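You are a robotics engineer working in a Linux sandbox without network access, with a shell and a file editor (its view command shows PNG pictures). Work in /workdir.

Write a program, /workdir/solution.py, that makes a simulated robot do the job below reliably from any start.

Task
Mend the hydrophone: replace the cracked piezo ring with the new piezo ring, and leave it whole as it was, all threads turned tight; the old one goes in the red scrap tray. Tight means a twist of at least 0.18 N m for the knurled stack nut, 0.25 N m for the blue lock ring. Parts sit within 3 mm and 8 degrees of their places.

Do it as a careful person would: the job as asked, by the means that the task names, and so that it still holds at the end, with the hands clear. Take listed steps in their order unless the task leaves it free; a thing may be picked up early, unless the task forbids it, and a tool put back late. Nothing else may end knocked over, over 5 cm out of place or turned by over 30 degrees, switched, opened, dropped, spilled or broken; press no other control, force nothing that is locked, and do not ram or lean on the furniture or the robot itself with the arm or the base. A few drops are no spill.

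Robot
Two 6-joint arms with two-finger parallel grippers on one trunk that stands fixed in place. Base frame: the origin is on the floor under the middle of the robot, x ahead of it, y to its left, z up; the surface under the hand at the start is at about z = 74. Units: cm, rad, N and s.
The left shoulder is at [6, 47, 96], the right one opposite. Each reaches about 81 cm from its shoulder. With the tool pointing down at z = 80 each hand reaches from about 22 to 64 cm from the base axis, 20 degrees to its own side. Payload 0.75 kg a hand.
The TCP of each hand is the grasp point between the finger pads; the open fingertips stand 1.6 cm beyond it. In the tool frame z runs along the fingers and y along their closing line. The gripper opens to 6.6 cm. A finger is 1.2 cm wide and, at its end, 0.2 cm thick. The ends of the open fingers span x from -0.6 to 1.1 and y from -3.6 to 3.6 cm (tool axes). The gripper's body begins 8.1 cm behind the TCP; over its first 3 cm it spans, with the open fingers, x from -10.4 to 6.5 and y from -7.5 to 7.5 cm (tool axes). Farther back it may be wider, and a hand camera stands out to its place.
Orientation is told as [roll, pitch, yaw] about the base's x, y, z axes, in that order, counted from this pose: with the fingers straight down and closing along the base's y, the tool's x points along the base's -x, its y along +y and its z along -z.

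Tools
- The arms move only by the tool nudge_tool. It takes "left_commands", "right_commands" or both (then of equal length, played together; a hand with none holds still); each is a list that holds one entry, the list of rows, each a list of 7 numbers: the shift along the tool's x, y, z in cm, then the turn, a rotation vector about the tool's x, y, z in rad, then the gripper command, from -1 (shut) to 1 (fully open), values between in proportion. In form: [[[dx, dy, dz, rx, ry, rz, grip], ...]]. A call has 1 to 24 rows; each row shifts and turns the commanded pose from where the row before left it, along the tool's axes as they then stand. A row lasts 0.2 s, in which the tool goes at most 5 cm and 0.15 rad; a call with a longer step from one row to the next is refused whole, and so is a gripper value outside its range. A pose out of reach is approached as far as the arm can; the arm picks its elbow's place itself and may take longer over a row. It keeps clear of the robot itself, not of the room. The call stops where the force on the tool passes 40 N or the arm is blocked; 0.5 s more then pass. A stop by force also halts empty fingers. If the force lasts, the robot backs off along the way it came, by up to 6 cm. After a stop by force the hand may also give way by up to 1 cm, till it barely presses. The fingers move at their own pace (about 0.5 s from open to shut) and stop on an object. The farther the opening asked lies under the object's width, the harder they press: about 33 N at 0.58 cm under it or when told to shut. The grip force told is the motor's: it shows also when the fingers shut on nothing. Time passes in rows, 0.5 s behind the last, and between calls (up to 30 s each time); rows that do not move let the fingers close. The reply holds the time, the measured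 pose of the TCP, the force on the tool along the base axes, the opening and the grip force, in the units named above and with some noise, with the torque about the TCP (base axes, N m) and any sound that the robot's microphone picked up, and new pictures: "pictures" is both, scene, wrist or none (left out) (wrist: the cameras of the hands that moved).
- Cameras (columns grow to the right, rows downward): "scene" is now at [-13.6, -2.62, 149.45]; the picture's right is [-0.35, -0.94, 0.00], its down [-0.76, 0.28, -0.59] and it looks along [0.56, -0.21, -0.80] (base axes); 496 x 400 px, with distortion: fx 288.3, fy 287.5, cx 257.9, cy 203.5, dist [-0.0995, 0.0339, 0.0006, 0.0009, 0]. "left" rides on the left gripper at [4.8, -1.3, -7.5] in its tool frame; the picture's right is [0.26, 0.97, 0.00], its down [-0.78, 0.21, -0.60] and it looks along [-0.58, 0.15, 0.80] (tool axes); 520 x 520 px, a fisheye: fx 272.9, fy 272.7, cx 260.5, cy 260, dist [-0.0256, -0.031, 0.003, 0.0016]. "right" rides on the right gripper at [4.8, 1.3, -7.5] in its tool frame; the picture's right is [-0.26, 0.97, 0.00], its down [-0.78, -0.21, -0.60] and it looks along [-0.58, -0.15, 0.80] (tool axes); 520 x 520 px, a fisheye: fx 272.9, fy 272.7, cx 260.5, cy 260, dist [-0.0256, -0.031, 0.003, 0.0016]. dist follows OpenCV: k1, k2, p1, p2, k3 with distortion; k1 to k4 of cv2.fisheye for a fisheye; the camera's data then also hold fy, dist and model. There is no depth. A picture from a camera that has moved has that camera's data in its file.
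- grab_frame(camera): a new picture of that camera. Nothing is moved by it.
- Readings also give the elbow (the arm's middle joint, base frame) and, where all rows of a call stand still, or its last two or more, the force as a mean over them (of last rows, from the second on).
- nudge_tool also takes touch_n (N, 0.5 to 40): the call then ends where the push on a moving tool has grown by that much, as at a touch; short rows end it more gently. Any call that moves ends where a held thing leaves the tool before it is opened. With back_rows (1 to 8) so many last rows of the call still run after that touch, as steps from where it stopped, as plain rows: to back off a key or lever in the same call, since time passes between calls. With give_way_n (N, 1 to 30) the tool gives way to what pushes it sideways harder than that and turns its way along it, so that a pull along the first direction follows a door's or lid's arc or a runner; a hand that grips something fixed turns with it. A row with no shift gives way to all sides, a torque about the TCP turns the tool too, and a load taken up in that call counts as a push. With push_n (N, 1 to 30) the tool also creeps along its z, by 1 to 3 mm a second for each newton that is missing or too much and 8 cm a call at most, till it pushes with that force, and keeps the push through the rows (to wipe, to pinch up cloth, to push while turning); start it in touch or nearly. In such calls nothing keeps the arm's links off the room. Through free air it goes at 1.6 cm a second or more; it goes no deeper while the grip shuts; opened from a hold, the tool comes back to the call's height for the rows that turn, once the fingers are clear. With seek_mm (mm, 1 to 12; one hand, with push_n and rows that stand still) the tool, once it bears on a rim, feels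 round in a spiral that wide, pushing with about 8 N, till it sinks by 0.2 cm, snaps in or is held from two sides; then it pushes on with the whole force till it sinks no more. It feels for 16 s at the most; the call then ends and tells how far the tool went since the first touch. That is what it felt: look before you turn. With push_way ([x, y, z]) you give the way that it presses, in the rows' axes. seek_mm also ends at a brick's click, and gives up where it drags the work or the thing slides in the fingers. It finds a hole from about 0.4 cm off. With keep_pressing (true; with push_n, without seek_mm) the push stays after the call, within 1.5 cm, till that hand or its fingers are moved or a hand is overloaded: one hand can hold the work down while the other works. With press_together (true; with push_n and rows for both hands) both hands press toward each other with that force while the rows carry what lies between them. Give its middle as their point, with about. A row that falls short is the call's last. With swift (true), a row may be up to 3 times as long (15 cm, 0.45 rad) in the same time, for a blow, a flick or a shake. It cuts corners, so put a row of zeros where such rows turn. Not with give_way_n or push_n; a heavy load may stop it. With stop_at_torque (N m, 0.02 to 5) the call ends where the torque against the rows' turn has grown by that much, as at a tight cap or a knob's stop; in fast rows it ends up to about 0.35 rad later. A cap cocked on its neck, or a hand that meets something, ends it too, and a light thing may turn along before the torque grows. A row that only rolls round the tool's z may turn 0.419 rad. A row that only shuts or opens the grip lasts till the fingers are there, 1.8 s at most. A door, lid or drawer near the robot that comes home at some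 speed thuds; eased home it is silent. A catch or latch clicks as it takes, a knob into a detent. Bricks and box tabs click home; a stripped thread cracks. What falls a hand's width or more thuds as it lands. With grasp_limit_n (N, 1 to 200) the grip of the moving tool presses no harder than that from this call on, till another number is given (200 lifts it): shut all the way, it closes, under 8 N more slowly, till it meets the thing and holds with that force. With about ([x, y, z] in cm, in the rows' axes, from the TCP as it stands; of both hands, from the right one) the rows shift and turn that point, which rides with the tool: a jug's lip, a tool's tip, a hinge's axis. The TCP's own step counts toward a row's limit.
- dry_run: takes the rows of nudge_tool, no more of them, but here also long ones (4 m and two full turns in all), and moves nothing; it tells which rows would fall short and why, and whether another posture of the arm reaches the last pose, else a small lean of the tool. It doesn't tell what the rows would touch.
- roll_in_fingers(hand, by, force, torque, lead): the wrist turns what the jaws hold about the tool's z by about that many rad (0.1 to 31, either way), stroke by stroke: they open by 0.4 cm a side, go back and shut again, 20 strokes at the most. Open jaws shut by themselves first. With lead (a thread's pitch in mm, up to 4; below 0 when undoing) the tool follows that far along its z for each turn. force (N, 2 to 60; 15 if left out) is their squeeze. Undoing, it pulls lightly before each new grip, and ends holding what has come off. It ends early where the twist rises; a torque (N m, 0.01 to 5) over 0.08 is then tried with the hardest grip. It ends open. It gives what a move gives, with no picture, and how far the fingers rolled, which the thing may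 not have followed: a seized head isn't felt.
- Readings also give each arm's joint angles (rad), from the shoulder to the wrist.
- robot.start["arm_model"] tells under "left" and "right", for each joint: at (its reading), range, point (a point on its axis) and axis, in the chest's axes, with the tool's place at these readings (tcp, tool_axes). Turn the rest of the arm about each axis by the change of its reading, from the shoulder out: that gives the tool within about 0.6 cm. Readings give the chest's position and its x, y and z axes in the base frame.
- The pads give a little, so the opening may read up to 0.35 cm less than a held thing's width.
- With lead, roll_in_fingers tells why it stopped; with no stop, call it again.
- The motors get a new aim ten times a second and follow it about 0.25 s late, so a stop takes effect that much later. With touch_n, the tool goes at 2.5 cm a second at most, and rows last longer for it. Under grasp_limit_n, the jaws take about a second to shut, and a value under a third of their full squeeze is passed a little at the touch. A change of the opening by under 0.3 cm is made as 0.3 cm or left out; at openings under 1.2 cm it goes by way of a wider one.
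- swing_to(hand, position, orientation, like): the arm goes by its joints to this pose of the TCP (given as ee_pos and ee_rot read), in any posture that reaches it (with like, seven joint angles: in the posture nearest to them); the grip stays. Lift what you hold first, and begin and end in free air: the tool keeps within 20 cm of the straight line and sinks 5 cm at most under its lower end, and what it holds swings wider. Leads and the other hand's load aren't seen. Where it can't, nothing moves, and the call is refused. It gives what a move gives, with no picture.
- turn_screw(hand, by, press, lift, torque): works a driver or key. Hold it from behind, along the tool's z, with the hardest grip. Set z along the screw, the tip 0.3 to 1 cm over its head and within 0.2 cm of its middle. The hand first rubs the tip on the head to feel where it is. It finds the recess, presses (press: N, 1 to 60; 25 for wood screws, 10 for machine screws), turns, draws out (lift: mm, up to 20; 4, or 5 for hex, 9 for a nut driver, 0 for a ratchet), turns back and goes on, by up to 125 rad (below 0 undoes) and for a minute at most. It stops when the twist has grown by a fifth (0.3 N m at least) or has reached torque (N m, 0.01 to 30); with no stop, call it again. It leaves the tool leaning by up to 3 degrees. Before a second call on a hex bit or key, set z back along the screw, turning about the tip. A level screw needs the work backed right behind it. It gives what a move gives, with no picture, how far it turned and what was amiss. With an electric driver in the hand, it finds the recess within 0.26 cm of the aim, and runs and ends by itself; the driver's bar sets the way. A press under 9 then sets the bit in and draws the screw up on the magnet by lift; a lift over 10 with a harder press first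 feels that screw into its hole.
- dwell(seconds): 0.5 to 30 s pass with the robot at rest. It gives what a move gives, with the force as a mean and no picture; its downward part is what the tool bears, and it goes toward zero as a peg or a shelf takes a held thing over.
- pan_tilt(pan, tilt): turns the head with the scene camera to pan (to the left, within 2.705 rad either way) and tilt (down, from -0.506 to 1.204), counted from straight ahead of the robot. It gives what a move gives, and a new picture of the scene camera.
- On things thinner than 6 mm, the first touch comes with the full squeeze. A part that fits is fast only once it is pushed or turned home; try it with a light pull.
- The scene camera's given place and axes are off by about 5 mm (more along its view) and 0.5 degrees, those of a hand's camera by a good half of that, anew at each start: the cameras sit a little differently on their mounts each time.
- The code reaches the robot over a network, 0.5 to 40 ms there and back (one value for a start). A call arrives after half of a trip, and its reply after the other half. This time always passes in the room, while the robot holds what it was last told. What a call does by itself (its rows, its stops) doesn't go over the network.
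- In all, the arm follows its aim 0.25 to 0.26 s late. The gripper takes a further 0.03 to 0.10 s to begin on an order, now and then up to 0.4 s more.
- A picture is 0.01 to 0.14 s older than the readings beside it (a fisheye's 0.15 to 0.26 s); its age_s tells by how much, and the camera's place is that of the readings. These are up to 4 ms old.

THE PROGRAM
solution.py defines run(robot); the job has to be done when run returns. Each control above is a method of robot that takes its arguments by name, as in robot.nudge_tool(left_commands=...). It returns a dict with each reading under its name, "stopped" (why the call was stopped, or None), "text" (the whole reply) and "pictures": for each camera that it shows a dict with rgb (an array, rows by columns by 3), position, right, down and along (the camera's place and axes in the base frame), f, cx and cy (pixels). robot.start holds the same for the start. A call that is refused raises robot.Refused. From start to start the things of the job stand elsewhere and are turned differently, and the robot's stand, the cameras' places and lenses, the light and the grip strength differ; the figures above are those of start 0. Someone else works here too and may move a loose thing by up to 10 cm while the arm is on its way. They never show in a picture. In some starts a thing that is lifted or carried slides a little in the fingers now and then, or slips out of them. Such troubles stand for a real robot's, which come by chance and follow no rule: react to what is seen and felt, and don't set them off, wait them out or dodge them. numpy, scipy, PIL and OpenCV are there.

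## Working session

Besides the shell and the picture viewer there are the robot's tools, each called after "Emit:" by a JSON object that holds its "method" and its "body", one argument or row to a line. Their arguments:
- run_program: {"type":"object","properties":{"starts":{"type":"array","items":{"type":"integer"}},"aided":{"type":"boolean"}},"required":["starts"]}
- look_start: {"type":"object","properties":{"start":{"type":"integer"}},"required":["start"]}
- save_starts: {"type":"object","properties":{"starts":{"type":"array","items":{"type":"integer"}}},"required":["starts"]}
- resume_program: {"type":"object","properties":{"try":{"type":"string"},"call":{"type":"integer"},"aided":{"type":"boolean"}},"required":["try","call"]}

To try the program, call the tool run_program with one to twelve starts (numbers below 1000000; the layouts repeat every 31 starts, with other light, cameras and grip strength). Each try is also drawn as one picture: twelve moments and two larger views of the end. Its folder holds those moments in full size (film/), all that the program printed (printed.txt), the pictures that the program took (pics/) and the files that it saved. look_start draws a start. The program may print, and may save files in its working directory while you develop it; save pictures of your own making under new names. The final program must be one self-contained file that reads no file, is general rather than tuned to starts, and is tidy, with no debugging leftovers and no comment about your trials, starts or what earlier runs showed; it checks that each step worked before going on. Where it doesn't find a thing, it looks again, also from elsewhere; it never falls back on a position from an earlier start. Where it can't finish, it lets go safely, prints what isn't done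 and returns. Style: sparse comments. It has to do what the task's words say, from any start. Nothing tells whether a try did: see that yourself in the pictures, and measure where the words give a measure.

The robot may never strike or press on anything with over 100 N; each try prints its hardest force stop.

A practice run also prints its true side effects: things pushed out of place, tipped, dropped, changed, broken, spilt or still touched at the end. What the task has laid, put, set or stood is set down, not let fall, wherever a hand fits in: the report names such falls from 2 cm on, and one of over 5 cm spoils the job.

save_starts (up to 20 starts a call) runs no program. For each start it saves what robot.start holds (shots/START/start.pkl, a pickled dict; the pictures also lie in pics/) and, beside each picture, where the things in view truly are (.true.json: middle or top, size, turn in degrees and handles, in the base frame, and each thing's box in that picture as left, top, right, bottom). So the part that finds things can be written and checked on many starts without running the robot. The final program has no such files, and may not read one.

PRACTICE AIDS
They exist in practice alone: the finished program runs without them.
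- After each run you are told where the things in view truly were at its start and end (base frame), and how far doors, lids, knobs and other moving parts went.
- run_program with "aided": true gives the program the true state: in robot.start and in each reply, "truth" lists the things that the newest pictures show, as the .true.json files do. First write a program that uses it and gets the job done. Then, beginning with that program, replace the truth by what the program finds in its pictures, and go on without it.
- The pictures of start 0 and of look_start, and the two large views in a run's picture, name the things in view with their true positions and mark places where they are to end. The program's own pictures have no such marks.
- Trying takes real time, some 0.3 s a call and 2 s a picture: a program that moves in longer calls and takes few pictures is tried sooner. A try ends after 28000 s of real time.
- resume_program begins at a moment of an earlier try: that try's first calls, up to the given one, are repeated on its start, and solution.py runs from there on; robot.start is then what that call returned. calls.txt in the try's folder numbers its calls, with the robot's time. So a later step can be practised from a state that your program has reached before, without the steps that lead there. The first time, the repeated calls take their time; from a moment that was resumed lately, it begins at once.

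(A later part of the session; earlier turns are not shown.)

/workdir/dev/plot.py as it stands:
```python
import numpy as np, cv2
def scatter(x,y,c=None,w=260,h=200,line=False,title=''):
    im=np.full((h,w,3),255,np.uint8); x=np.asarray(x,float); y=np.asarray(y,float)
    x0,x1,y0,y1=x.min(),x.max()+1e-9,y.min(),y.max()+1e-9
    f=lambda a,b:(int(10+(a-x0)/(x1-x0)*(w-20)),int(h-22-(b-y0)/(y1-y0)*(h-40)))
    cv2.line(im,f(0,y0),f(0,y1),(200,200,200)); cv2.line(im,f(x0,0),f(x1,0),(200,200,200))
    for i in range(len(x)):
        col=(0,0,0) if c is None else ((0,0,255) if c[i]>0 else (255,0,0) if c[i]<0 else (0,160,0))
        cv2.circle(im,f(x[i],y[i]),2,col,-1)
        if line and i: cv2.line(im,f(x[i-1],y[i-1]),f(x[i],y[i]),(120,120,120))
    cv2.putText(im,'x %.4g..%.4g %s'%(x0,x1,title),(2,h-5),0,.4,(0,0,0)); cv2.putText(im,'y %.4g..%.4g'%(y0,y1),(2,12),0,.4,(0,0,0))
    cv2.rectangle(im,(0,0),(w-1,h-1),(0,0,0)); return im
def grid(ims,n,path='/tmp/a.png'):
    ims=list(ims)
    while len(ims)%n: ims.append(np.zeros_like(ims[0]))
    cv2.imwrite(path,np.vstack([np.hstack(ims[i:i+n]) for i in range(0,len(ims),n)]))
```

```bash
cd /workdir; cat src/l_job.py src/m_job.py src/n_main.py; cat dev/wrap.py dev/g1.py dev/g2.py dev/lg.py
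```

```text
class Turning(Handling):
    """Working the threads of the nut and the lock ring."""

    @property
    def square(self):
        """The yaw at which the working hand is clear of the holding one at any height."""
        ahead = self.worker.facing(self.foot)
        return ahead + wrap(self.way + np.pi - ahead)

    @property
    def yaw(self):
        ahead = self.worker.facing(self.foot)
        return ahead + wrap(bearing(-self.worker.R[:, 0]) - ahead)

    def window(self, thread):
        middle, half = (self.square, 0.55) if thread is RING_THREAD else (self.worker.facing(self.foot), 2.5)
        return middle - half, middle + half

    def turn(self, part, way, **options):
        """Follow a way whose last stretch turns the part."""
        reply = self.worker.follow(way, may_stop='stop_at_torque' in options, **options)
        if not part.thread.widths[0] < self.worker.width < part.thread.widths[1]:
            raise Trouble(f'the {part.name} slipped while it was turned')
        return bool(reply['stopped'])

    def stroke(self, part, first, last, step, **options):
        """Take hold of a threaded part with the hand at one yaw and turn it to another; true if it is stopped."""
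        arm, thread, yaw = self.worker, part.thread, self.yaw
        p = self.foot + (thread.level + thread.pitch * np.clip(part.undone, 0, thread.turns)) * UP
        arm.opening, arm.least_width = min(OPENING, thread.widths[1] + 1.2), -1.
        if arm.p[2] > p[2] + 1:
            arm.settle(p + (2 if thread is RING_THREAD else 1.2) * UP, tool(yaw), 0.3, 2.)
            arm.settle(p, tool(yaw), 0.3, tries=3)
        starting = last < first and part.undone > thread.turns - 0.6
        back = arm.orbit(p, yaw, first - yaw, 0.4)
        forth = arm.orbit(p - 0.4 * starting * UP, first, last - first, step, thread.pitch * (last - first) / TURN,
                          back[-1])
        if thread is RING_THREAD and not options and norm(arm.p - p) < 0.45:
            stopped = self.turn(part, [*back, back[-1], 0., *forth], swift=True, grasp_limit_n=200)
        else:
            arm.follow(back, swift=True)
            arm.settle(p, tool(first), np.array([0.25, 0.25, 0.25 if part.undone > 2 else 0.17]), tries=3)
            if not arm.grip(200, *thread.widths):
                raise Trouble(f'the {part.name} could not be gripped to turn it')
            stopped = self.turn(part, forth, swift=step > 0.14, **options)
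        part.undone += (self.yaw - first) / TURN
        return stopped

    def unscrew(self, part, turns):
        first, last = self.window(part.thread)
        count = int(np.ceil(turns * TURN / (last - first)))
        for _ in range(count):
            self.stroke(part, last - turns * TURN / count, last, 0.13 if part.undone < 0.1 else 0.3)

    def twist(self, part, most):
        """Give the gripped part its full twist, slowly; true if it takes it."""
        arm = self.worker
        arm.relax()
        return self.turn(part, arm.orbit(arm.p, self.yaw, -most, 0.03), stop_at_torque=part.thread.twist)

    def tighten(self, part):
        last, first = self.window(part.thread)
        while part.undone > -2.5:
            if part.undone > (first - last) / TURN + 0.3:
                self.stroke(part, first, last, 0.3)
            elif self.stroke(part, first, last, 0.1, stop_at_torque=0.15):
                if self.twist(part, np.clip(self.yaw - last, 0.15, 0.6)):
                    part.undone = 0.
                    return
                part.undone -= 0.1
        part.undone = part.thread.turns
        raise Trouble(f'the {part.name} does not get tight')


AIM = np.array([0.07, 0.07, 0.2])
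NUDGES = [0 * UP] * 2 + [0.16 * heading(2.4 * i) for i in range(5)]


class Assembly(Turning):
    """Taking the hydrophone apart and putting it together again."""

    def see_top(self, part):
        """Look at the hydrophone from above; true if the part sits on top of it."""
        arm = self.worker
        arm.opening = part.opening
        self.go(arm, self.foot + (max(STUD_TOP, part.seat + part.height) + 2.5) * UP, tool(self.square))
        view, level = arm.look(), TABLE + part.seat
        fit = locate(view, part.shape, at(self.foot, level), 1., 0.8 if part.thread else 0.4)
        if not fit or not -0.45 < fit.foot[2] - level < (1.1 if part.undone else 0.5):
            return False
        part.foot = standing(view, part.shape, fit, level, 0.45)
        self.foot = at(part.foot, TABLE)
        return True

    def draw_off(self, part):
        """Pull the gripped part up and off."""
        arm = self.worker
        p, R = at(self.foot, arm.p[2]), tool(self.yaw)
        for pull in (2., 2.8, 3.6, 4.4) if part.shape is CAP else (2.,):
            reply = arm.shift(p + pull * UP, R, 0.5)
            if arm.p[2] - p[2] > 0.4 * pull or reply.get('heard') == 'pop':
                top = TABLE + (CAP_TOP if part.shape is CAGE else STUD_TOP)
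                arm.shift(at(p, max(top + 1 + part.skirt + part.hang[2], p[2] + 2)), R, 0.8)
                return
        arm.shift(p, R, 0.5)
        raise Trouble(f'the {part.name} does not come off')

    def take_off(self, part):
        if part not in self.stack:
            return
        self.hold()
        arm = self.worker
        if not self.see_top(part):
            raise Trouble(f'the {part.name} is not in sight')
        if part.thread:
            self.unscrew(part, max(0.7, part.thread.turns + 0.35 - part.undone))
        if part.thread is NUT_THREAD:
            part.hang, self.held = part.grip, (arm, part)
        else:
            if part.thread:
                arm.open()
                arm.shift(self.foot + (WHOLE.top - 1) * UP, tool(self.square))
            if not self.grasp(arm, part, tool(self.square)):
                raise Trouble(f'the {part.name} could not be gripped')
        self.draw_off(part)
        self.stack.remove(part)
        self.park(part)

    def find_cracked(self):
        """The cracked ring is the darker of the two, seen from the side by both hands."""
        arm, rings, contrast = self.worker, (self.stack[0], self.stack[2]), 0.
        self.hold()
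        self.go(arm, self.foot + (STUD_TOP + 2.5) * UP - 3.5 * heading(self.square), tool(self.square))
        for view, foot in ((arm.look(), self.foot), (self.holder.look(), self.foot + self.parallax)):
            side = foot + 1.42 * np.array([heading(bearing(view.p - foot) + a) for a in np.linspace(-0.8, 0.8, 17)])
            X = np.array([side + (ring.seat + 0.6) * UP for ring in rings])
            seen = view.sees(X).all(0)
            if seen.sum() > 5:
                lower, upper = np.median(view.sample(view.image, view.project(X[:, seen])).mean(-1), 1)
                contrast += np.log((lower + 5) / (upper + 5))
        if abs(contrast) < 0.15:
            raise Trouble('the two piezo rings look alike')
        return rings[int(contrast > 0)]

    def line_up(self, part, yaw):
        """See the held part beside the hydrophone's top; gives that top and the pose that sets the part upright."""
        arm = self.worker
        shape, seat = (self.stack[-1].shape, self.stack[-1].seat) if part.height > 2 else (flange(self.stack), 0.)
        level = max(STUD_TOP, seat + shape.top)
        self.bring(self.foot + (level + 1.8 + part.skirt) * UP + (part.radius + 1.8) * heading(yaw), tool(yaw))
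        view, axis = arm.look(), UP
        foot = arm.p + arm.R @ part.hang
        held = locate(view, part.shape, foot, 0.6, 0.4, 0.12)
        base = locate(view, shape, self.foot + seat * UP, 0.8, 0.3)
        if held:
            axis = held.axis
            foot = standing(view, part.shape, held, foot[2], 0.25) + part.height * (UP - axis)
            part.hang = (foot - arm.p) @ arm.R
        if base:
            self.foot = at(standing(view, shape, base, TABLE + seat), TABLE)
        return self.foot + level * UP, upright(axis).T @ arm.R

    def lower(self, part, top, R, floor):
        """Let the held part down from the hydrophone's top till its foot is at floor; false if it keeps catching."""
        arm, level = self.worker, top[2] + part.skirt
        for nudge in NUDGES:
            p = at(top + nudge, 0) - R @ part.hang
            arm.settle(p + (level + 0.5) * UP, R, AIM, tries=5 if level > top[2] - 0.5 else 2)
            while True:
                aim = max(level - (1. if level > top[2] - 0.5 else 1.5), floor - 0.5)
                arm.shift(p + aim * UP, R, 0.4)
                level = arm.p[2] - p[2]
                if part.shape is CAP and level < floor + 1:
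                    level = self.press_home(p + floor * UP, R) + floor
                if level < floor + 0.3:
                    return True
                if level > aim + 0.6:
                    break
        arm.shift(p + (top[2] + 1.2 + part.skirt) * UP, R, 0.8)
        return False

    def press_home(self, p, R):
        """Push the hand firmly down to p; gives the height that it stays above it."""
        arm = self.worker
        for depth in (1.5, 2.3, 3.1):
            arm.shift(p - depth * UP, R, 0.5)
        arm.relax()
        return arm.p[2] - p[2]

    def start_nut(self, part, top, R):
        """The nut sinks only a little over the stud, so its height is compared with that of a touch beside it."""
        arm = self.worker
        last, first = self.window(part.thread)
        touch = None
        for nudge in [0.45 * R[:, 1], *NUDGES]:
            p = top + nudge - R @ part.hang
            arm.settle(p + 0.5 * UP, R, AIM if touch else 0.2)
            arm.shift(p - 0.8 * UP, R, 0.3)
            if touch and arm.p[2] < touch - 0.12:
                self.turn(part, arm.orbit(arm.p - 0.3 * UP, first, last - first, 0.2, -0.08), swift=True)
                return True
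            touch = touch or arm.p[2]
        arm.shift(p + 1.2 * UP, R)
        return False

    def put_on(self, part):
        arm, is_nut = self.worker, part.thread is NUT_THREAD
        if part not in self.stack:
            self.fetch(part)
            for _ in range(3):
                top, R = self.line_up(part, self.window(NUT_THREAD)[1] if is_nut else self.square)
                if self.start_nut(part, top, R) if is_nut else self.lower(part, top, R, TABLE + part.seat):
                    break
            else:
                raise Trouble(f'the {part.name} does not go on')
            self.stack.append(part)
            self.let_go()
            if part.thread:
                part.undone = part.thread.turns - 0.8 * is_nut
        elif not self.see_top(part):
            raise Trouble(f'the {part.name} is not in sight')
        if part.thread:
            self.hold()
            self.tighten(part)
            arm.open(OPENING if part.shape is CAGE else part.opening)
        if not self.see_top(part):
            raise Trouble(f'the {part.name} does not sit in its place')

    def scrap(self, part):
        self.see_tray()
        self.carry(part, self.tray.middle + 0.4 * UP)
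        view = self.look_at(part.foot)
        tray, fit = find_tray(view, self.mat) or self.tray, locate(view, part.shape, part.foot, 2., 0.8)
        if not fit or clearance(at(fit.foot, TABLE)[None], 0, [tray_block(tray)]) > 0:
            raise Trouble(f'the {part.name} does not lie in the tray')


class Job(Assembly):
    """The steps in their order, each tried again if it fails."""

    def set_up(self):
        self.lying = []
        self.find_all()
        self.choose_station()
        self.bring_to_station()

    def recover(self):
        """Get the hands empty and clear, and find what has been dropped."""
        arm, part = self.held or (None, None)
        if part and part not in self.stack and arm.width > part.width - 0.6:
            arm.shift(arm.p + max(0.5, CRUISE - arm.p[2] - part.hang @ arm.R[2]) * UP, step=1.)
            self.park(part) if arm is self.worker else self.lay(part.foot, arm.R)
            part = None
        self.held, place = None, arm and arm.p
        for arm in self.arms:
            if not (self.holding and arm is self.holder):
                arm.relax()
                arm.open(min(OPENING, max(arm.opening, arm.width + 1.7)))
                self.rise(arm)
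        if self.holding and self.holder.width < 0.8:
            self.unhold()
        if part and part not in self.stack:
            if gap(place, self.foot) < 1 and part.seat and self.see_top(part):
                self.stack.append(part)
            else:
                part.foot, part.lost = None, place
                self.lying.append(part)
        for part in self.lying:
            if part.foot is None:
                self.seek(part, part.lost)

    def attempt(self, step, *arguments):
        for tries_left in range(3, -1, -1):
            try:
                if tries_left < 3:
                    self.recover()
                return step(*arguments)
            except Trouble as trouble:
                if not tries_left:
                    raise
                print(f'Trying again: {trouble}.')


import pickle, time, traceback, sys, os, io
np.set_printoptions(precision=2, suppress=True, linewidth=220)
T0 = time.time()
DBG = open('dbg.txt', 'w')
def dbg(*a): __import__('builtins').print(*a, file=DBG, flush=True)
class Logged:
    def __init__(s, robot, base=0):
        s._r = robot; s.start = robot.start; s.Refused = robot.Refused; s.log = [('start', {}, robot.start)]; s.base = base; s.truth = {}
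    @property
    def n(s): return s.base + len(s.log) - 1
    def __getattr__(s, name):
        f = getattr(s._r, name)
        def g(**kw):
            t0 = time.time(); r = f(**kw); r['wall'] = time.time() - t0; s.log.append((name, kw, r)); s.truth.update(truths(r))
            if r.get('stopped') or r.get('heard'): dbg('   !! #%d' % s.n, r.get('stopped'), r.get('heard'))
            return r
        return g
    def save(s): pickle.dump(s.log, open('log.pkl', 'wb'))
def truths(r): return {t['name'] + ('*' if t['name'] == 'piezo ring' and t['centre'][2] > 78 else ''): t for t in r.get('truth', []) if 'centre' in t}
def tr(r, *keys):
    return '; '.join('%s %s y%d t%d' % (n.split()[-1] if 'piezo' not in n else n[:7], t['centre'], t['yaw'], t['tilt']) for n, t in truths(r).items() if any(k in n for k in keys or ('hydrophone b', 'hydrophone c', 'lock', 'cage', 'nut', 'insul', 'electr', 'piezo r')))
def show(a, tag=''):
    dbg('  ', tag, '#%d' % a.link.robot.n, a.side[0], a.p, 'yaw %.0f' % np.degrees(bearing(-a.R[:, 0])), 'F', a.reading('wrist_force'), 'T', a.reading('ft_torque'), 'w', a.width)
VIEWS = []; FITS = []; JOB = []
def hook(owner, name, after):
    f = owner[name] if isinstance(owner, dict) else getattr(owner, name)
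    def g(*a, **k):
        r = f(*a, **k); after(r, *a, **k); return r
    if isinstance(owner, dict): owner[name] = g
    else: setattr(owner, name, g)
def _fit(r, view, shape, foot, *a):
    if r is None: r = Fit(foot, UP, 0.)
    FITS.append((copy(view), shape, r, getattr(view, 'n', JOB[0].link.robot.n)))
    dbg('     fit #%d' % FITS[-1][3], 'h%.1f' % shape.top, r.foot, 'tilt', np.degrees(r.axis[:2]).round(1), 's %.2f' % r.score)
def _look(v, a): v.n = a.link.robot.n; v.side = a.side; VIEWS.append(v); v.truth = truths(a.link.reply)
hook(globals(), 'locate', _fit); hook(Arm, 'look', _look)
hook(globals(), 'fit_mount', lambda r, a, v: dbg('   mount %.2f' % r, a.eye))
hook(globals(), 'fit_joints', lambda r, a: dbg('   joints', a.side, r[0], r[1].round(1), np.degrees(a.offset)))
hook(globals(), 'find_gland', lambda r, *a: dbg('   gland', r and round(np.degrees(r)), tr(JOB[0].link.reply, 'body')))
hook(globals(), 'find_tray', lambda r, *a: dbg('   tray', r, tr(JOB[0].link.reply, 'tray')))
hook(globals(), 'find_strays', lambda r, *a: dbg('   strays', *r[:4]))
hook(globals(), 'make_plan', lambda r, *a: dbg('   plan', r.worker.side, r.station, round(np.degrees(r.heading)), r.margin, 'via', r.route[1], 'spots', *[p[:2] for p in r.spots]))
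_print = print
def print(*a, **k):
    _print(*a, **k)
    if not k: dbg('PRINT', *a)
hook(Arm, 'grip', lambda r, a, *k: show(a, 'grip' if r else 'GRIP FAILED'))
class Pk(pickle.Pickler):
    def persistent_id(s, o):
        if isinstance(o, Link): return 'link'
        for n in ('CAP', 'CAGE', 'NUT_THREAD', 'RING_THREAD'):
            if o is globals()[n]: return n
        if type(o) in (Shape, Mat, Tray, Plan): return (type(o).__name__, *o)
        if type(o) in (Arm, Part, Kinematics, Job): return None
    def reducer_override(s, o):
        if type(o) in (Arm, Part, Kinematics, Job): return (dict, ((('__class', type(o).__name__), ('__dict', o.__dict__)),))
        return NotImplemented
def thaw(o, seen):
    if id(o) in seen: return seen[id(o)]
    if isinstance(o, dict) and '__class' in o:
        x = seen[id(o)] = object.__new__(globals()[o['__class']]); x.__dict__.update({k: thaw(v, seen) for k, v in o['__dict'].items()}); return x
    if type(o) is tuple: return tuple(thaw(v, seen) for v in o)
    if type(o) is list: return [thaw(v, seen) for v in o]
    if isinstance(o, Plan): return Plan(*[thaw(v, seen) for v in o])
    return o
def checkpoint(job, name):
    r = job.link.robot; job.t = job.link.reply['t']; job.n = r.n; job.step = name
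    Pk(open('ck_%d.pkl' % r.n, 'wb')).dump(job); dbg('== %s done #%d t=%.0f real %.0f calls %.0f' % (name, r.n, job.t, time.time() - T0, sum(x[2].get('wall', 0) for x in r.log)), tr({'truth': list(r.truth.values())}, 'body'))
def begin(robot):
    if robot.start['t'] == 0:
        JOB.append(Job(Logged(robot))); return JOB[0]
    import glob
    for f in sorted(glob.glob('/workdir/runs/*/ck_*.pkl'), key=os.path.getmtime)[::-1]:
        link = Link(Logged(robot)); u = pickle.Unpickler(open(f, 'rb'))
        u.persistent_load = lambda i: link if i == 'link' else globals()[i] if isinstance(i, str) else globals()[i[0]](*i[1:])
        job = thaw(u.load(), {})
        for a in job.arms:
            if not hasattr(a, 'command'): p, R = a.kin.forward(a.aim); a.command, a.bias = (p, R), np.zeros(3)
        if not hasattr(job, 'parallax'):
            job.parallax = job.holder_foot - job.foot if getattr(job, 'holder_foot', None) is not None else None
            for x in job.stack + job.lying:
                x.grip = (x.height - x.depth) * UP; x.radius, x.skirt = (2.9, .6) if x.shape is CAGE else (x.shape.solids[0][0], 0.)
        if abs(job.t - robot.start['t']) < 0.3 and norm(job.arms[1].kin.forward(job.arms[1].solved[1])[0] - job.arms[1].read_pose()[0]) < 0.3:
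            link.robot.base = job.n; dbg('resumed', f, job.step); JOB.append(job); return job
    raise Exception('no checkpoint')
def finish(job):
    job.link.robot.save()
    light = lambda v: {k: x for k, x in v.__dict__.items() if k != 'image'}
    pickle.dump(([light(v) for v in VIEWS], [(light(v), tuple(s), tuple(f), n) for v, s, f, n in FITS]), open('views.pkl', 'wb'))
def steps(robot, table, first=id):
    job = begin(robot); first(job); names = [n for n, _ in table]; t0 = time.time()
    try:
        for name, f in table[names.index(job.step) + 1 if hasattr(job, 'step') else 0:]:
            f(job); checkpoint(job, name)
    except Exception:
        dbg(traceback.format_exc()); print(traceback.format_exc()[-200:]); checkpoint(job, getattr(job, 'step', None))
    finally:
        finish(job); dbg('real %.0f s' % (time.time() - t0))
def around(j):
    a = j.worker; a.opening = OPENING
    for z, y, d in ((13.5, 0, 0), (16.5, 0, 0), (14.5, 0, 4.4), (13.5, np.pi / 2, 0), (13.5, np.pi, -4)):
        y = a.facing(j.foot) + wrap(j.way + np.pi + y - a.facing(j.foot)); p = j.foot + z * UP + d * heading(y)
        if a.reaches(p, tool(y)): j.go(a, p, tool(y)); a.look()
    j.holder.look()
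def run(robot):
    T = [('find', Job.find_all), ('choose', Job.choose_station), ('station', Job.bring_to_station), ('stage', lambda j: j.carry(j.new, j.new.spot)), ('hold', Job.hold)]
    T += [('off%d' % i, lambda j: j.take_off(j.stack[-1])) for i in range(2)] + [('around', around)]
    T += [('off%d' % i, lambda j: j.take_off(j.stack[-1])) for i in range(2, 7)] + [('bare', around)]
    steps(robot, T)
def tru(j, *k): return tr(j.link.reply, *k)
def _put(r, j, part, *a): dbg('   lined up', part.name, r[0], 'hang', part.hang, 'tilt', np.degrees(rotvec(r[1] @ j.worker.R.T)).round(1), tru(j, 'body', part.name.split()[-1]))
hook(Assembly, 'line_up', _put)
hook(Assembly, 'find_cracked', lambda r, j: dbg('   cracked', r.name))
VERB = [0]
def _shift(r, a, p, *k, **o):
    if VERB[0]:
        h = JOB[0].held; dbg('     shift #%d' % a.link.robot.n, 'to', p, 'off', a.p - p, 'F', a.reading('wrist_force'), h and tr({'truth': [t for t in r['truth'] if gap(t.get('centre', (0, 0)), a.p) < 1.5 and abs(t['centre'][2] - a.p[2] + h[1].grip[2] - h[1].height / 2) < .6 + h[1].skirt * 5]}), tr(r, 'body')[-7:])
hook(Arm, 'shift', _shift)
hook(Arm, 'settle', lambda r, a, p, *k, **o: VERB[0] and dbg('     settle #%d' % a.link.robot.n, r, a.p - p, 'bias', a.bias))
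def _turn(r, j, part, way, **o):
    a = j.worker; dbg('     turn #%d' % a.link.robot.n, 'u %.2f' % part.undone, 'yaw %.2f' % j.yaw, 'cmd %.2f' % wrap(bearing(-a.command[1][:, 0]) - j.yaw), r, a.p, 'Tz', a.reading('ft_torque')[2], 'Fz', a.reading('wrist_force')[2], a.width, tru(j, 'nut' if part.thread is NUT_THREAD else 'lock', 'body'))
hook(Turning, 'turn', _turn)
_twist = Turning.twist
def twist(j, part, most):
    a = j.worker; dbg(a.link.reply['text'][-400:]); a.relax(); y0 = j.yaw; p = a.p; _turn(None, j, part, [])
    for k in range(1, 12):
        j.turn(part, a.orbit(p, j.yaw, y0 - .04 * k - j.yaw, .03))
        if abs(a.reading('ft_torque')[2]) > part.thread.twist + .05: break
    return _twist(j, part, most)
Turning.twist = twist
def loud(f, *k):
    def g(j):
        VERB[0] = 1; j.attempt(f.__get__(j), *[x(j) for x in k]); VERB[0] = 0
    return g
def name(j):
    j.order = list(j.stack) + j.lying[::-1][:-1]; j.old = j.find_cracked(); j.new.seat = j.old.seat; dbg([p.name for p in j.order])
def bare(j):
    a = j.worker; a.opening = OPENING
    for z, d in ((13, 0), (13, 3.4)):
        j.go(a, j.foot + z * UP + d * heading(j.square), tool(j.square)); a.look()
def fresh(j):
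    for x in j.stack + j.lying:
        for y in hydrophone():
            if y.name == x.name: x.shape, x.grip = y.shape, y.grip
def run(robot):
    if robot.start['t'] == 0: return print(time.ctime())
    T = [('around', None), ('name', name)]
    T += [('off%d' % i, loud(Job.take_off, lambda j: j.stack[-1])) for i in range(2, 7)] + [('bare', bare)]
    T += [('on%d' % i, loud(Job.put_on, lambda j, i=i: j.order[i] if i else j.new)) for i in range(7)]
    T += [('unhold', Job.unhold), ('scrap', lambda j: j.scrap(j.old)), ('back', Job.put_back), ('home', lambda j: [j.go_home(a) for a in j.arms])]
    steps(robot, T, fresh)
import sys; sys.path.insert(0,'/workdir/dev')
from base import *
log=pickle.load(open(f'/workdir/runs/{sys.argv[1]}/log.pkl','rb'))
a,b=int(sys.argv[2]),int(sys.argv[3])
for i,(n,k,r) in enumerate(log):
    if not a<=i<=b or n=='grab_frame': continue
    sides=[s for s in ('left','right') if s+'_commands' in k or k.get('hand')==s]
    for s in sides:
        rows=np.array(k[s+'_commands'][0]) if s+'_commands' in k else np.zeros((0,7))
        ex=[l[:150] for l in r['text'].split('\n') if not l.startswith(('t:','left_','right_','chest','head','left joints','right joints','stops so far'))]
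        print(i,r['t'],n[:5],s[0],len(rows),rows[:,:6].sum(0).round(2),{x:y for x,y in k.items() if 'comm' not in x},'p',r[s+'_ee_pos'],'F',r[s+'_wrist_force'],'T',r[s+'_ft_torque'],'w',r[s+'_grip_width'],ex or '')
```

```bash
cd /workdir; ls runs; cat runs/034_start1/dbg.txt | awk '/on3 done/{f=1} f' | cut -c1-260 | head -120
```

```text
002_start1
003_start1
004_start1
004_start4
006_start1
007_start1
008_start1
009_start1
010_start1
011_start1
012_start1
013_start1
014_start1
015_start1
016_start1
017_start1
018_start1
019_start1
020_start1
021_start1
022_start1
022_start4
023_start1
024_start10
024_start13
024_start19
024_start4
025_start1
026_start1
027_start1
028_start1
029_start1
030_start1
031_start1
032_start1
033_start1
034_start1
035_start1
== on3 done #385 t=730 real 1221 calls 573 body [43.6, -8.4, 79.5] y69 t0
     fit #387 h0.9 [ 48.62 -30.58  73.93] tilt [-0.2  0.1] s 0.81
     settle #389 True [0.09 0.24 0.1 ] bias [ 0.02 -0.4   0.4 ]
     settle #391 True [-0.12  0.03  0.07] bias [ 0.03 -0.45  0.32]
   grip #392 r [ 48.65 -30.51  74.41] yaw 61 F [0.5, -0.4, 0.0] T [0.06, -0.05, -0.06] w 2.48
     fit #394 h0.9 [41.34 -9.19 87.07] tilt [-2.5  0.3] s 0.68
     fit #394 h4.8 [44.45 -8.65 73.91] tilt [0.2 0.1] s 0.74
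   lined up stack nut [44.48 -8.65 84.9 ] hang [-0.03 -0.05  0.41] tilt [0.3 2.5 0. ] body [43.7, -8.4, 79.5] y69 t0; nut [41.2, -9.2, 87.4] y99 t1
     settle #396 True [ 0.01 -0.03  0.13] bias [-0.01 -0.36  0.24]
     shift #397 to [44.6  -9.14 84.5 ] off [0.18 0.06 0.79] F [-0.1, 0.3, 12.7] nut [44.7, -9.1, 85.4] y99 t2  y69 t0
     settle #402 False [ 0.06  0.04 -0.1 ] bias [-0.06 -0.3   0.53]
     shift #403 to [44.53 -8.69 84.51] off [-0.04  0.03  0.54] F [1.9, 3.2, 8.7] nut [44.4, -8.7, 85.1] y98 t0  y69 t0
     turn #405 u 7.10 yaw -1.71 cmd 0.01 False [44.42 -8.62 84.98] Tz 0.12 Fz 0.9 2.48 body [43.7, -8.4, 79.5] y69 t0; nut [44.4, -8.6, 85.1] y172 t0
     settle #407 True [-0.15  0.09 -0.01] bias [-0.06 -0.3   0.53]
   grip #408 r [44.33 -8.61 85.04] yaw -172 F [4.8, 6.9, -0.5] T [0.05, -0.06, -0.07] w 2.48
     turn #409 u 5.95 yaw -1.71 cmd 0.01 False [44.39 -8.71 84.97] Tz 0.08 Fz -0.5 2.48 body [43.7, -8.4, 79.5] y69 t0; nut [44.4, -8.6, 85.0] y-114 t0
     settle #410 True [-0.11  0.13 -0.06] bias [-0.06 -0.3   0.53]
   grip #411 r [44.4  -8.61 84.9 ] yaw -172 F [1.1, 3.0, 0.4] T [0.14, -0.08, -0.03] w 2.48
     turn #412 u 5.16 yaw -1.71 cmd 0.01 False [44.4  -8.63 84.83] Tz 0.07 Fz -0.3 2.48 body [43.6, -8.4, 79.5] y69 t0; nut [44.4, -8.6, 84.9] y-39 t0
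     settle #413 True [-0.13 -0.04 -0.11] bias [-0.06 -0.3   0.53]
   grip #414 r [44.34 -8.72 84.78] yaw -172 F [2.7, 3.7, 0.4] T [0.09, -0.1, -0.05] w 2.48
     turn #415 u 4.36 yaw -1.71 cmd 0.01 False [44.36 -8.69 84.69] Tz 0.08 Fz -0.2 2.45 body [43.6, -8.4, 79.5] y69 t0; nut [44.3, -8.7, 84.8] y35 t0
     settle #416 True [ 0.   -0.02 -0.07] bias [-0.06 -0.3   0.53]
   grip #417 r [44.46 -8.71 84.73] yaw -172 F [0.9, 3.0, -0.3] T [0.14, -0.14, -0.07] w 2.45
     turn #418 u 3.56 yaw -1.71 cmd 0.01 False [44.36 -8.63 84.65] Tz 0.1 Fz -1.0 2.45 body [43.6, -8.4, 79.5] y69 t0; nut [44.3, -8.7, 84.7] y111 t0
     settle #419 True [-0.02  0.04 -0.15] bias [-0.06 -0.3   0.53]
   grip #420 r [44.48 -8.63 84.59] yaw -172 F [8.1, 9.2, 0.3] T [-0.06, 0.01, -0.11] w 2.4
     turn #421 u 2.77 yaw -1.71 cmd 0.01 False [44.36 -8.61 84.54] Tz 0.1 Fz -0.1 2.4 body [43.6, -8.4, 79.5] y69 t0; nut [44.3, -8.7, 84.7] y-171 t0
     settle #422 True [-0.09 -0.05 -0.1 ] bias [-0.06 -0.3   0.53]
   grip #423 r [44.37 -8.73 84.55] yaw -172 F [2.7, 4.3, -0.3] T [0.09, -0.1, -0.08] w 2.4
     turn #424 u 1.97 yaw -1.71 cmd 0.01 False [44.32 -8.66 84.47] Tz 0.1 Fz -0.5 2.4 body [43.6, -8.5, 79.5] y69 t0; nut [44.3, -8.7, 84.6] y-98 t0
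     settle #426 True [-0.08 -0.06 -0.15] bias [-0.03 -0.27  0.58]
   grip #427 r [44.41 -8.74 84.41] yaw -172 F [2.4, 0.2, -0.6] T [0.04, -0.03, -0.03] w 2.4
   !! #428 stopped in row 18 (right hand): the held thing left the tool; the commanded pose is now the measured one None
PRINT Trying again: the right hand lost its load at [44.9 -9.3 84.7].
     shift #431 to [44.93 -9.51 89.  ] off [-0.03  0.07 -0.06] F [-0.1, 0.1, -3.1] None  y68 t6
     fit #433 h0.9 [44.51 -7.71 84.17] tilt [0.3 2.7] s 0.62
     settle #434 True [0.07 0.03 0.21] bias [-0.02 -0.01 -0.07]
     settle #435 True [-0.05 -0.04  0.12] bias [-0.01  0.01 -0.12]
     settle #437 True [0.09 0.08 0.13] bias [-0.04 -0.02 -0.16]
   grip #438 r [44.7  -7.73 84.71] yaw -171 F [-2.1, -1.8, 0.0] T [-0.01, 0.08, -0.08] w 2.45
   !! #439 stopped in row 9 (right hand): the held thing left the tool; the commanded pose is now the measured one None
PRINT Trying again: the right hand lost its load at [44.6 -8.1 84.9].
     shift #442 to [44.64 -8.17 89.  ] off [0.1  0.13 0.02] F [-0.7, 0.4, -3.8] None y70 t11
     fit #444 h0.9 [45.38 -6.75 84.53] tilt [-0.1 -0.3] s 0.52
     settle #446 True [ 0.12 -0.03 -0.15] bias [-0.1  -0.   -0.31]
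     settle #447 True [-0.01  0.04 -0.09] bias [-0.1  -0.01 -0.28]
     settle #451 False [-0.09  0.   -0.25] bias [-0.1  -0.01 -0.28]
   GRIP FAILED #452 r [45.17 -6.9  84.34] yaw -171 F [3.6, 3.6, -2.7] T [-0.23, 0.05, 0.04] w 2.6
PRINT Trying again: the stack nut could not be gripped to turn it.
     shift #455 to [45.09 -7.13 89.  ] off [-0.03  0.02 -0.35] F [1.3, 0.8, -3.4] None  y69 t8
     fit #457 h0.9 [45.07 -7.04 84.26] tilt [1.8 2.8] s 0.62
     settle #459 True [ 0.01  0.22 -0.16] bias [-0.07 -0.13  0.1 ]
     settle #460 True [-0.03 -0.1   0.18] bias [-0.06 -0.1   0.03]
     settle #461 True [ 0.02 -0.    0.16] bias [-0.06 -0.1   0.03]
   grip #462 r [45.07 -7.07 84.75] yaw -171 F [5.3, 7.2, 0.3] T [0.01, -0.03, -0.18] w 2.48
   !! #463 stopped in row 9 (right hand): the held thing left the tool; the commanded pose is now the measured one None
Traceback (most recent call last):
  File "solution.py", line 1727, in steps
    f(job); checkpoint(job, name)
    ~^^^^^
  File "solution.py", line 1755, in g
    VERB[0] = 1; j.attempt(f.__get__(j), *[x(j) for x in k]); VERB[0] = 0
                 ~~~~~~~~~^^^^^^^^^^^^^^^^^^^^^^^^^^^^^^^^^^
  File "solution.py", line 1627, in attempt
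    return step(*arguments)
  File "solution.py", line 1574, in put_on
    self.tighten(part)
    ~~~~~~~~~~~~^^^^^^
  File "solution.py", line 1415, in tighten
    self.stroke(part, first, last, 0.3)
    ~~~~~~~~~~~^^^^^^^^^^^^^^^^^^^^^^^^
  File "solution.py", line 1395, in stroke
    stopped = self.turn(part, forth, swift=step > 0.14, **options)
  File "solution.py", line 1661, in g
    r = f(*a, **k); after(r, *a, **k); return r
  File "solution.py", line 1371, in turn
    reply = self.worker.follow(way, may_stop='stop_at_torque' in options, **options)
  File "solution.py", line 520, in follow
    return self.send([*aims, aims[-1], *[rest + 0.3 * lead * PLAY] * exact], **options)
           ~~~~~~~~~^^^^^^^^^^^^^^^^^^^^^^^^^^^^^^^^^^^^^^^^^^^^^^^^^^^^^^^^^^^^^^^^^^^
  File "solution.py", line 502, in send
    raise Dropped(f'the {self.side} hand lost its load at {np.round(self.p, 1)}')
<run_path>.Dropped: the right hand lost its load at [45.2 -6.7 84.9]

PRINT ^^^^^^^^
  File "solution.py", line 502, in send
    raise Dropped(f'the {self.side} hand lost its load at {np.round(self.p, 1)}')
<run_path>.Dropped: the right hand lost its load at [45.2 -6.7 84.9]

== on3 done #463 t=891 real 1766 calls 1115 body [44.0, -8.1, 79.5] y70 t1
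real 1126 s
```

```bash
cd /workdir; python dev/lg.py 034_start1 165 200 | cut -c1-330; cat dev/base.py | head -30; cat dev/lib.py
```

```text
165 755.1 nudge r 4 [-0.16 -0.05  0.27 -0.   -0.01 -0.  ] {} p [44.27, -8.77, 87.01] F [4.1, 3.8, -0.9] T [0.07, -0.02, 0.03] w 2.48 
166 756.6 nudge r 4 [ 0.12  0.06 -0.18  0.    0.    0.  ] {} p [44.18, -8.98, 87.03] F [-5.3, -4.2, -1.4] T [0.07, -0.05, 0.01] w 2.48 
167 757.9 nudge r 4 [ 0.04 -0.08 -0.17  0.    0.    0.  ] {} p [44.27, -8.76, 87.12] F [0.7, 1.3, -0.9] T [0.04, -0.04, 0.0] w 2.48 
168 759.4 nudge r 5 [-0.11  0.32  2.14 -0.01 -0.02 -0.  ] {} p [44.17, -8.77, 86.46] F [1.9, 3.2, 8.7] T [-0.24, 0.13, -0.01] w 2.48 
169 762.8 nudge r 14 [ 0.32 -1.85 -0.63  0.    0.05  2.71] {'swift': True} p [44.68, -8.46, 86.41] F [-3.7, -3.5, 3.8] T [0.1, 0.23, 0.1] w 2.48 
170 765.9 nudge r 13 [ 0.64 -1.03 -0.64 -0.01 -0.01  2.3 ] {'swift': True} p [44.35, -9.04, 86.38] F [9.9, 8.3, 0.9] T [-0.05, 0.2, 0.12] w 2.48 
171 768.1 nudge r 1 [-0.  0. -0.  0.  0.  0.] {} p [44.31, -9.09, 86.38] F [-2.3, -2.3, -0.2] T [0.08, -0.03, -0.01] w 4.17 
172 771.8 nudge r 15 [ 1.02  2.78 -0.49  0.02 -0.02 -5.  ] {'swift': True} p [43.95, -8.65, 86.44] F [8.1, 9.0, -1.3] T [-0.06, 0.01, -0.06] w 3.77 
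173 772.7 nudge r 1 [-0.  0. -0.  0.  0.  0.] {'grasp_limit_n': 200} p [43.95, -8.7, 86.45] F [4.8, 6.9, -0.5] T [0.05, -0.06, -0.07] w 2.48 
174 776.9 nudge r 18 [ 0.97 -2.37  0.07 -0.02 -0.02  5.  ] {'swift': True} p [44.33, -9.11, 86.38] F [0.8, 0.1, -0.5] T [0.15, -0.09, 0.08] w 2.48 
175 780.6 nudge r 15 [ 0.95  2.84 -0.    0.02 -0.02 -5.  ] {'swift': True} p [43.99, -8.61, 86.31] F [9.5, 9.9, -0.9] T [-0.08, 0.03, -0.03] w 3.77 
176 781.5 nudge r 1 [-0. -0.  0.  0.  0.  0.] {'grasp_limit_n': 200} p [44.02, -8.7, 86.31] F [1.1, 3.0, 0.4] T [0.14, -0.08, -0.03] w 2.48 
177 785.7 nudge r 18 [ 0.99 -2.34  0.07 -0.02 -0.01  5.  ] {'swift': True} p [44.34, -9.03, 86.24] F [9.1, 7.1, -0.3] T [0.01, 0.3, 0.07] w 2.48 
178 790.1 nudge r 15 [ 0.93  2.85 -0.    0.02 -0.02 -5.  ] {'swift': True} p [43.97, -8.78, 86.18] F [6.4, 7.2, -1.8] T [0.05, -0.06, -0.08] w 3.77 
179 791.0 nudge r 1 [ 0. -0.  0.  0.  0.  0.] {'grasp_limit_n': 200} p [43.96, -8.82, 86.19] F [2.7, 3.7, 0.4] T [0.09, -0.1, -0.05] w 2.48 
180 795.1 nudge r 18 [ 1.08 -2.38  0.07 -0.02 -0.02  5.  ] {'swift': True} p [44.3, -9.09, 86.1] F [6.2, 5.9, -0.2] T [0.14, 0.16, 0.08] w 2.45 
181 799.7 nudge r 15 [ 1.01  2.78 -0.    0.02 -0.02 -5.  ] {'swift': True} p [44.1, -8.76, 86.14] F [8.9, 8.6, -1.1] T [-0.07, 0.04, -0.05] w 3.75 
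182 800.7 nudge r 1 [ 0.  0. -0.  0.  0.  0.] {'grasp_limit_n': 200} p [44.09, -8.8, 86.14] F [0.9, 3.0, -0.3] T [0.14, -0.14, -0.07] w 2.45 
183 804.9 nudge r 18 [ 1.07 -2.69  0.07 -0.02 -0.01  5.  ] {'swift': True} p [44.29, -9.04, 86.06] F [8.4, 8.2, -1.0] T [-0.01, 0.24, 0.1] w 2.45 
184 809.1 nudge r 15 [ 1.01  2.77 -0.    0.02 -0.02 -5.  ] {'swift': True} p [44.08, -8.7, 85.98] F [7.9, 9.2, -1.0] T [-0.09, 0.04, -0.09] w 3.83 
185 810.0 nudge r 1 [ 0. -0. -0.  0.  0.  0.] {'grasp_limit_n': 200} p [44.1, -8.73, 86.0] F [8.1, 9.2, 0.3] T [-0.06, 0.01, -0.11] w 2.4 
186 814.1 nudge r 18 [ 1.07 -2.69  0.07 -0.02 -0.01  5.  ] {'swift': True} p [44.3, -9.01, 85.95] F [4.2, 3.8, -0.1] T [0.16, 0.1, 0.1] w 2.4 
187 818.7 nudge r 15 [ 0.94  2.84 -0.    0.02 -0.02 -5.  ] {'swift': True} p [44.01, -8.79, 85.95] F [7.6, 8.6, -0.9] T [0.03, -0.05, -0.05] w 3.8 
188 819.6 nudge r 1 [-0. -0. -0.  0.  0.  0.] {'grasp_limit_n': 200} p [44.0, -8.82, 85.96] F [2.7, 4.3, -0.3] T [0.09, -0.1, -0.08] w 2.4 
189 823.8 nudge r 18 [ 1.07 -2.37  0.07 -0.02 -0.02  5.  ] {'swift': True} p [44.25, -9.07, 85.88] F [5.3, 3.3, -0.5] T [0.17, -0.19, 0.1] w 2.4 
190 828.0 nudge r 15 [ 0.95  2.82 -0.    0.02 -0.02 -5.  ] {'swift': True} p [43.97, -8.75, 85.82] F [3.2, 4.2, -2.1] T [0.02, -0.05, -0.08] w 3.8 
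191 829.3 nudge r 4 [-0.07 -0.15  0.29 -0.   -0.    0.  ] {} p [44.02, -8.81, 85.82] F [1.3, 2.5, -1.3] T [0.03, 0.02, -0.02] w 3.8 
192 830.2 nudge r 1 [0. 0. 0. 0. 0. 0.] {'grasp_limit_n': 200} p [44.03, -8.83, 85.82] F [2.4, 0.2, -0.6] T [0.04, -0.03, -0.03] w 2.4 
193 834.6 nudge r 18 [ 1.22 -2.49 -0.27 -0.02 -0.01  5.  ] {'swift': True} p [44.88, -9.68, 86.07] F [-1.7, -1.6, -0.9] T [0.08, 0.0, -0.13] w 0.0 ['stopped in row 18 (right hand): the held thing left the tool; the commanded pose is now the measured one']
194 835.3 nudge r 1 [ 0.04  0.04 -0.32 -0.    0.    0.  ] {} p [44.87, -9.69, 86.08] F [-3.6, -3.8, -2.4] T [0.08, -0.02, -0.09] w 0.0 
195 837.1 nudge r 1 [-0.  0.  0.  0.  0.  0.] {} p [44.87, -9.89, 86.1] F [-1.9, -1.9, 0.1] T [0.02, -0.09, 0.02] w 1.7 
196 838.2 nudge r 3 [-0.15  0.16 -5.17 -0.01  0.01 -0.01] {} p [44.86, -9.81, 90.36] F [-0.1, 0.1, -3.1] T [0.11, -0.03, -0.06] w 1.7 
197 842.4 nudge r 17 [ 0.67  2.04  3.14 -0.   -0.04 -4.48] {'swift': True} p [44.15, -8.45, 89.06] F [1.4, 1.2, 1.7] T [-0.09, 0.02, -0.07] w 4.2 
198 843.1 nudge r 1 [-0. -0. -0.  0.  0.  0.] {'pictures': 'wrist'} p [44.14, -8.46, 89.04] F [0.9, -0.1, 2.7] T [-0.06, 0.0, -0.08] w 4.2 
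199 845.6 nudge r 6 [-0.05 -1.09  1.03  0.01  0.01 -0.  ] {} p [44.2, -7.54, 87.38] F [-2.7, -2.9, 0.4] T [0.07, -0.03, 0.06] w 3.8 
200 847.1 nudge r 5 [-0.01  0.13  1.4  -0.   -0.    0.  ] {} p [44.08, -7.61, 86.09] F [-3.6, -3.8, -0.4] T [0.06, 0.02, 0.0] w 3.8 
import numpy as np, cv2, pickle, json
from scipy.spatial.transform import Rotation as Rot
np.set_printoptions(precision=3, suppress=True, linewidth=200)
R0 = np.diag([-1., 1., -1.])
def rot_of(rpy): return Rot.from_euler('xyz', rpy).as_matrix() @ R0
def rpy_of(R): return Rot.from_matrix(R @ R0.T).as_euler('xyz')
class Arm:
    def __init__(s, robot, side, st):
        s.r, s.side, s.st = robot, side, st
        s.cp = s.pos.copy(); s.cR = s.R.copy(); s.grip = 1.0
    @property
    def last(s): return s.st['last']
    @property
    def pos(s): return np.array(s.last[s.side + '_ee_pos'], float)
    @property
    def R(s): return rot_of(s.last[s.side + '_ee_rot'])
    @property
    def F(s): return np.array(s.last[s.side + '_wrist_force'], float)
    @property
    def T(s): return np.array(s.last[s.side + '_ft_torque'], float)
    @property
    def w(s): return s.last[s.side + '_grip_width']
    def rows(s, p, R, step=3.0, turn=0.14, n=None):
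        p = np.array(p, float)
        rv = Rot.from_matrix(s.cR.T @ R).as_rotvec()
        n = n or max(1, int(np.ceil(max(np.linalg.norm(p - s.cp) / step, np.linalg.norm(rv) / turn))))
        out = []; Rc = s.cR.copy(); d = (p - s.cp) / n
        for i in range(n):
            out.append([*(Rc.T @ d), *(rv / n), s.grip]); Rc = Rc @ Rot.from_rotvec(rv / n).as_matrix()
        return [[float(x) for x in r] for r in out]
import sys, pickle, glob, json, os
sys.path.insert(0,'/workdir/dev')
for f in sorted(glob.glob('/workdir/src/*.py')): exec(compile(open(f).read(), f, 'exec'))
from plot import grid, scatter
np.set_printoptions(precision=3, suppress=True, linewidth=200)
def load(run): return pickle.load(open(f'/workdir/runs/{run}/log.pkl','rb'))
def start(s): return pickle.load(open(f'/workdir/shots/{s}/start.pkl','rb'))
def readpose(r,side): return np.array(r[side+'_ee_pos'],float), Rotation.from_euler('xyz', r[side+'_ee_rot']).as_matrix() @ DOWN
def shots(run):
    last=None
    for i,(n,k,r) in enumerate(load(run)):
        if 'left_ee_pos' in r: last=r
        for c,p in r.get('pictures',{}).items():
            if c!='scene': yield i,c,p,last,r,n
def crop(v,uv,marks=(),size=400,pad=25,gamma=.7):
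    lo=np.maximum(uv.min(0)-pad,0); hi=uv.max(0)+pad; s=int(min(max(hi-lo),v.rgb.shape[0])); c=(lo+hi)/2; o=np.clip((c-s/2).astype(int),0,np.array(v.rgb.shape[1::-1])-s)
    im=(255*(v.rgb[o[1]:o[1]+s,o[0]:o[0]+s,::-1]/255.)**gamma).astype(np.uint8); k=size/s
    im=cv2.resize(im,(size,size),interpolation=cv2.INTER_CUBIC)
    for pts,col in marks:
        for q in pts: cv2.circle(im,tuple((((q-o+.5)*k-.5)*16).astype(int).tolist()),16,col,-1,cv2.LINE_AA,4)
    return im
MOUNT0={'right':(np.array([4.82,1.26,-7.41]),rotation([-0.448,-0.583,1.759])),'left':(np.array([4.8,-1.3,-7.37]),rotation([-0.544,-0.419,1.265]))}
OFF1={'left':rad([-1.0, 0.233, 0.096, 2.776, -0.297, -2.022]),'right':rad([0.065, 0.422, -0.251, 0.06, -0.443, 0.433])}
def joints(K,r,side): return K.inverse(*readpose(r,side),np.array(r[side+'_joint angles'])[K.used])[0]
def posed(K,pic,r,side,off,m=np.zeros(6)):
    v=View(pic); v.q=joints(K,r,side); P,R=K.forward(v.q+off); v.p=P+R@(MOUNT0[side][0]+m[:3]); v.R=R@MOUNT0[side][1]@rotation(m[3:]); v.hand=(P,R,r[side+'_grip_width']); return v
def truths(r): return {t['name']:t for t in r.get('truth',[]) if 'centre' in t}
def draw(v,shape,f,size=400,text='',pad=14):
    P,T=outline(shape,f.foot,f.axis,v); uv=v.project(P@upright(f.axis).T+f.foot) if len(P) else v.project(f.foot)[None]
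    im=crop(v,uv,[(uv,(0,0,255))],size,pad); cv2.putText(im,text+' %.2f'%f.score,(2,14),0,.5,(0,0,0),3); cv2.putText(im,text+' %.2f'%f.score,(2,14),0,.5,(0,255,255)); return im
```

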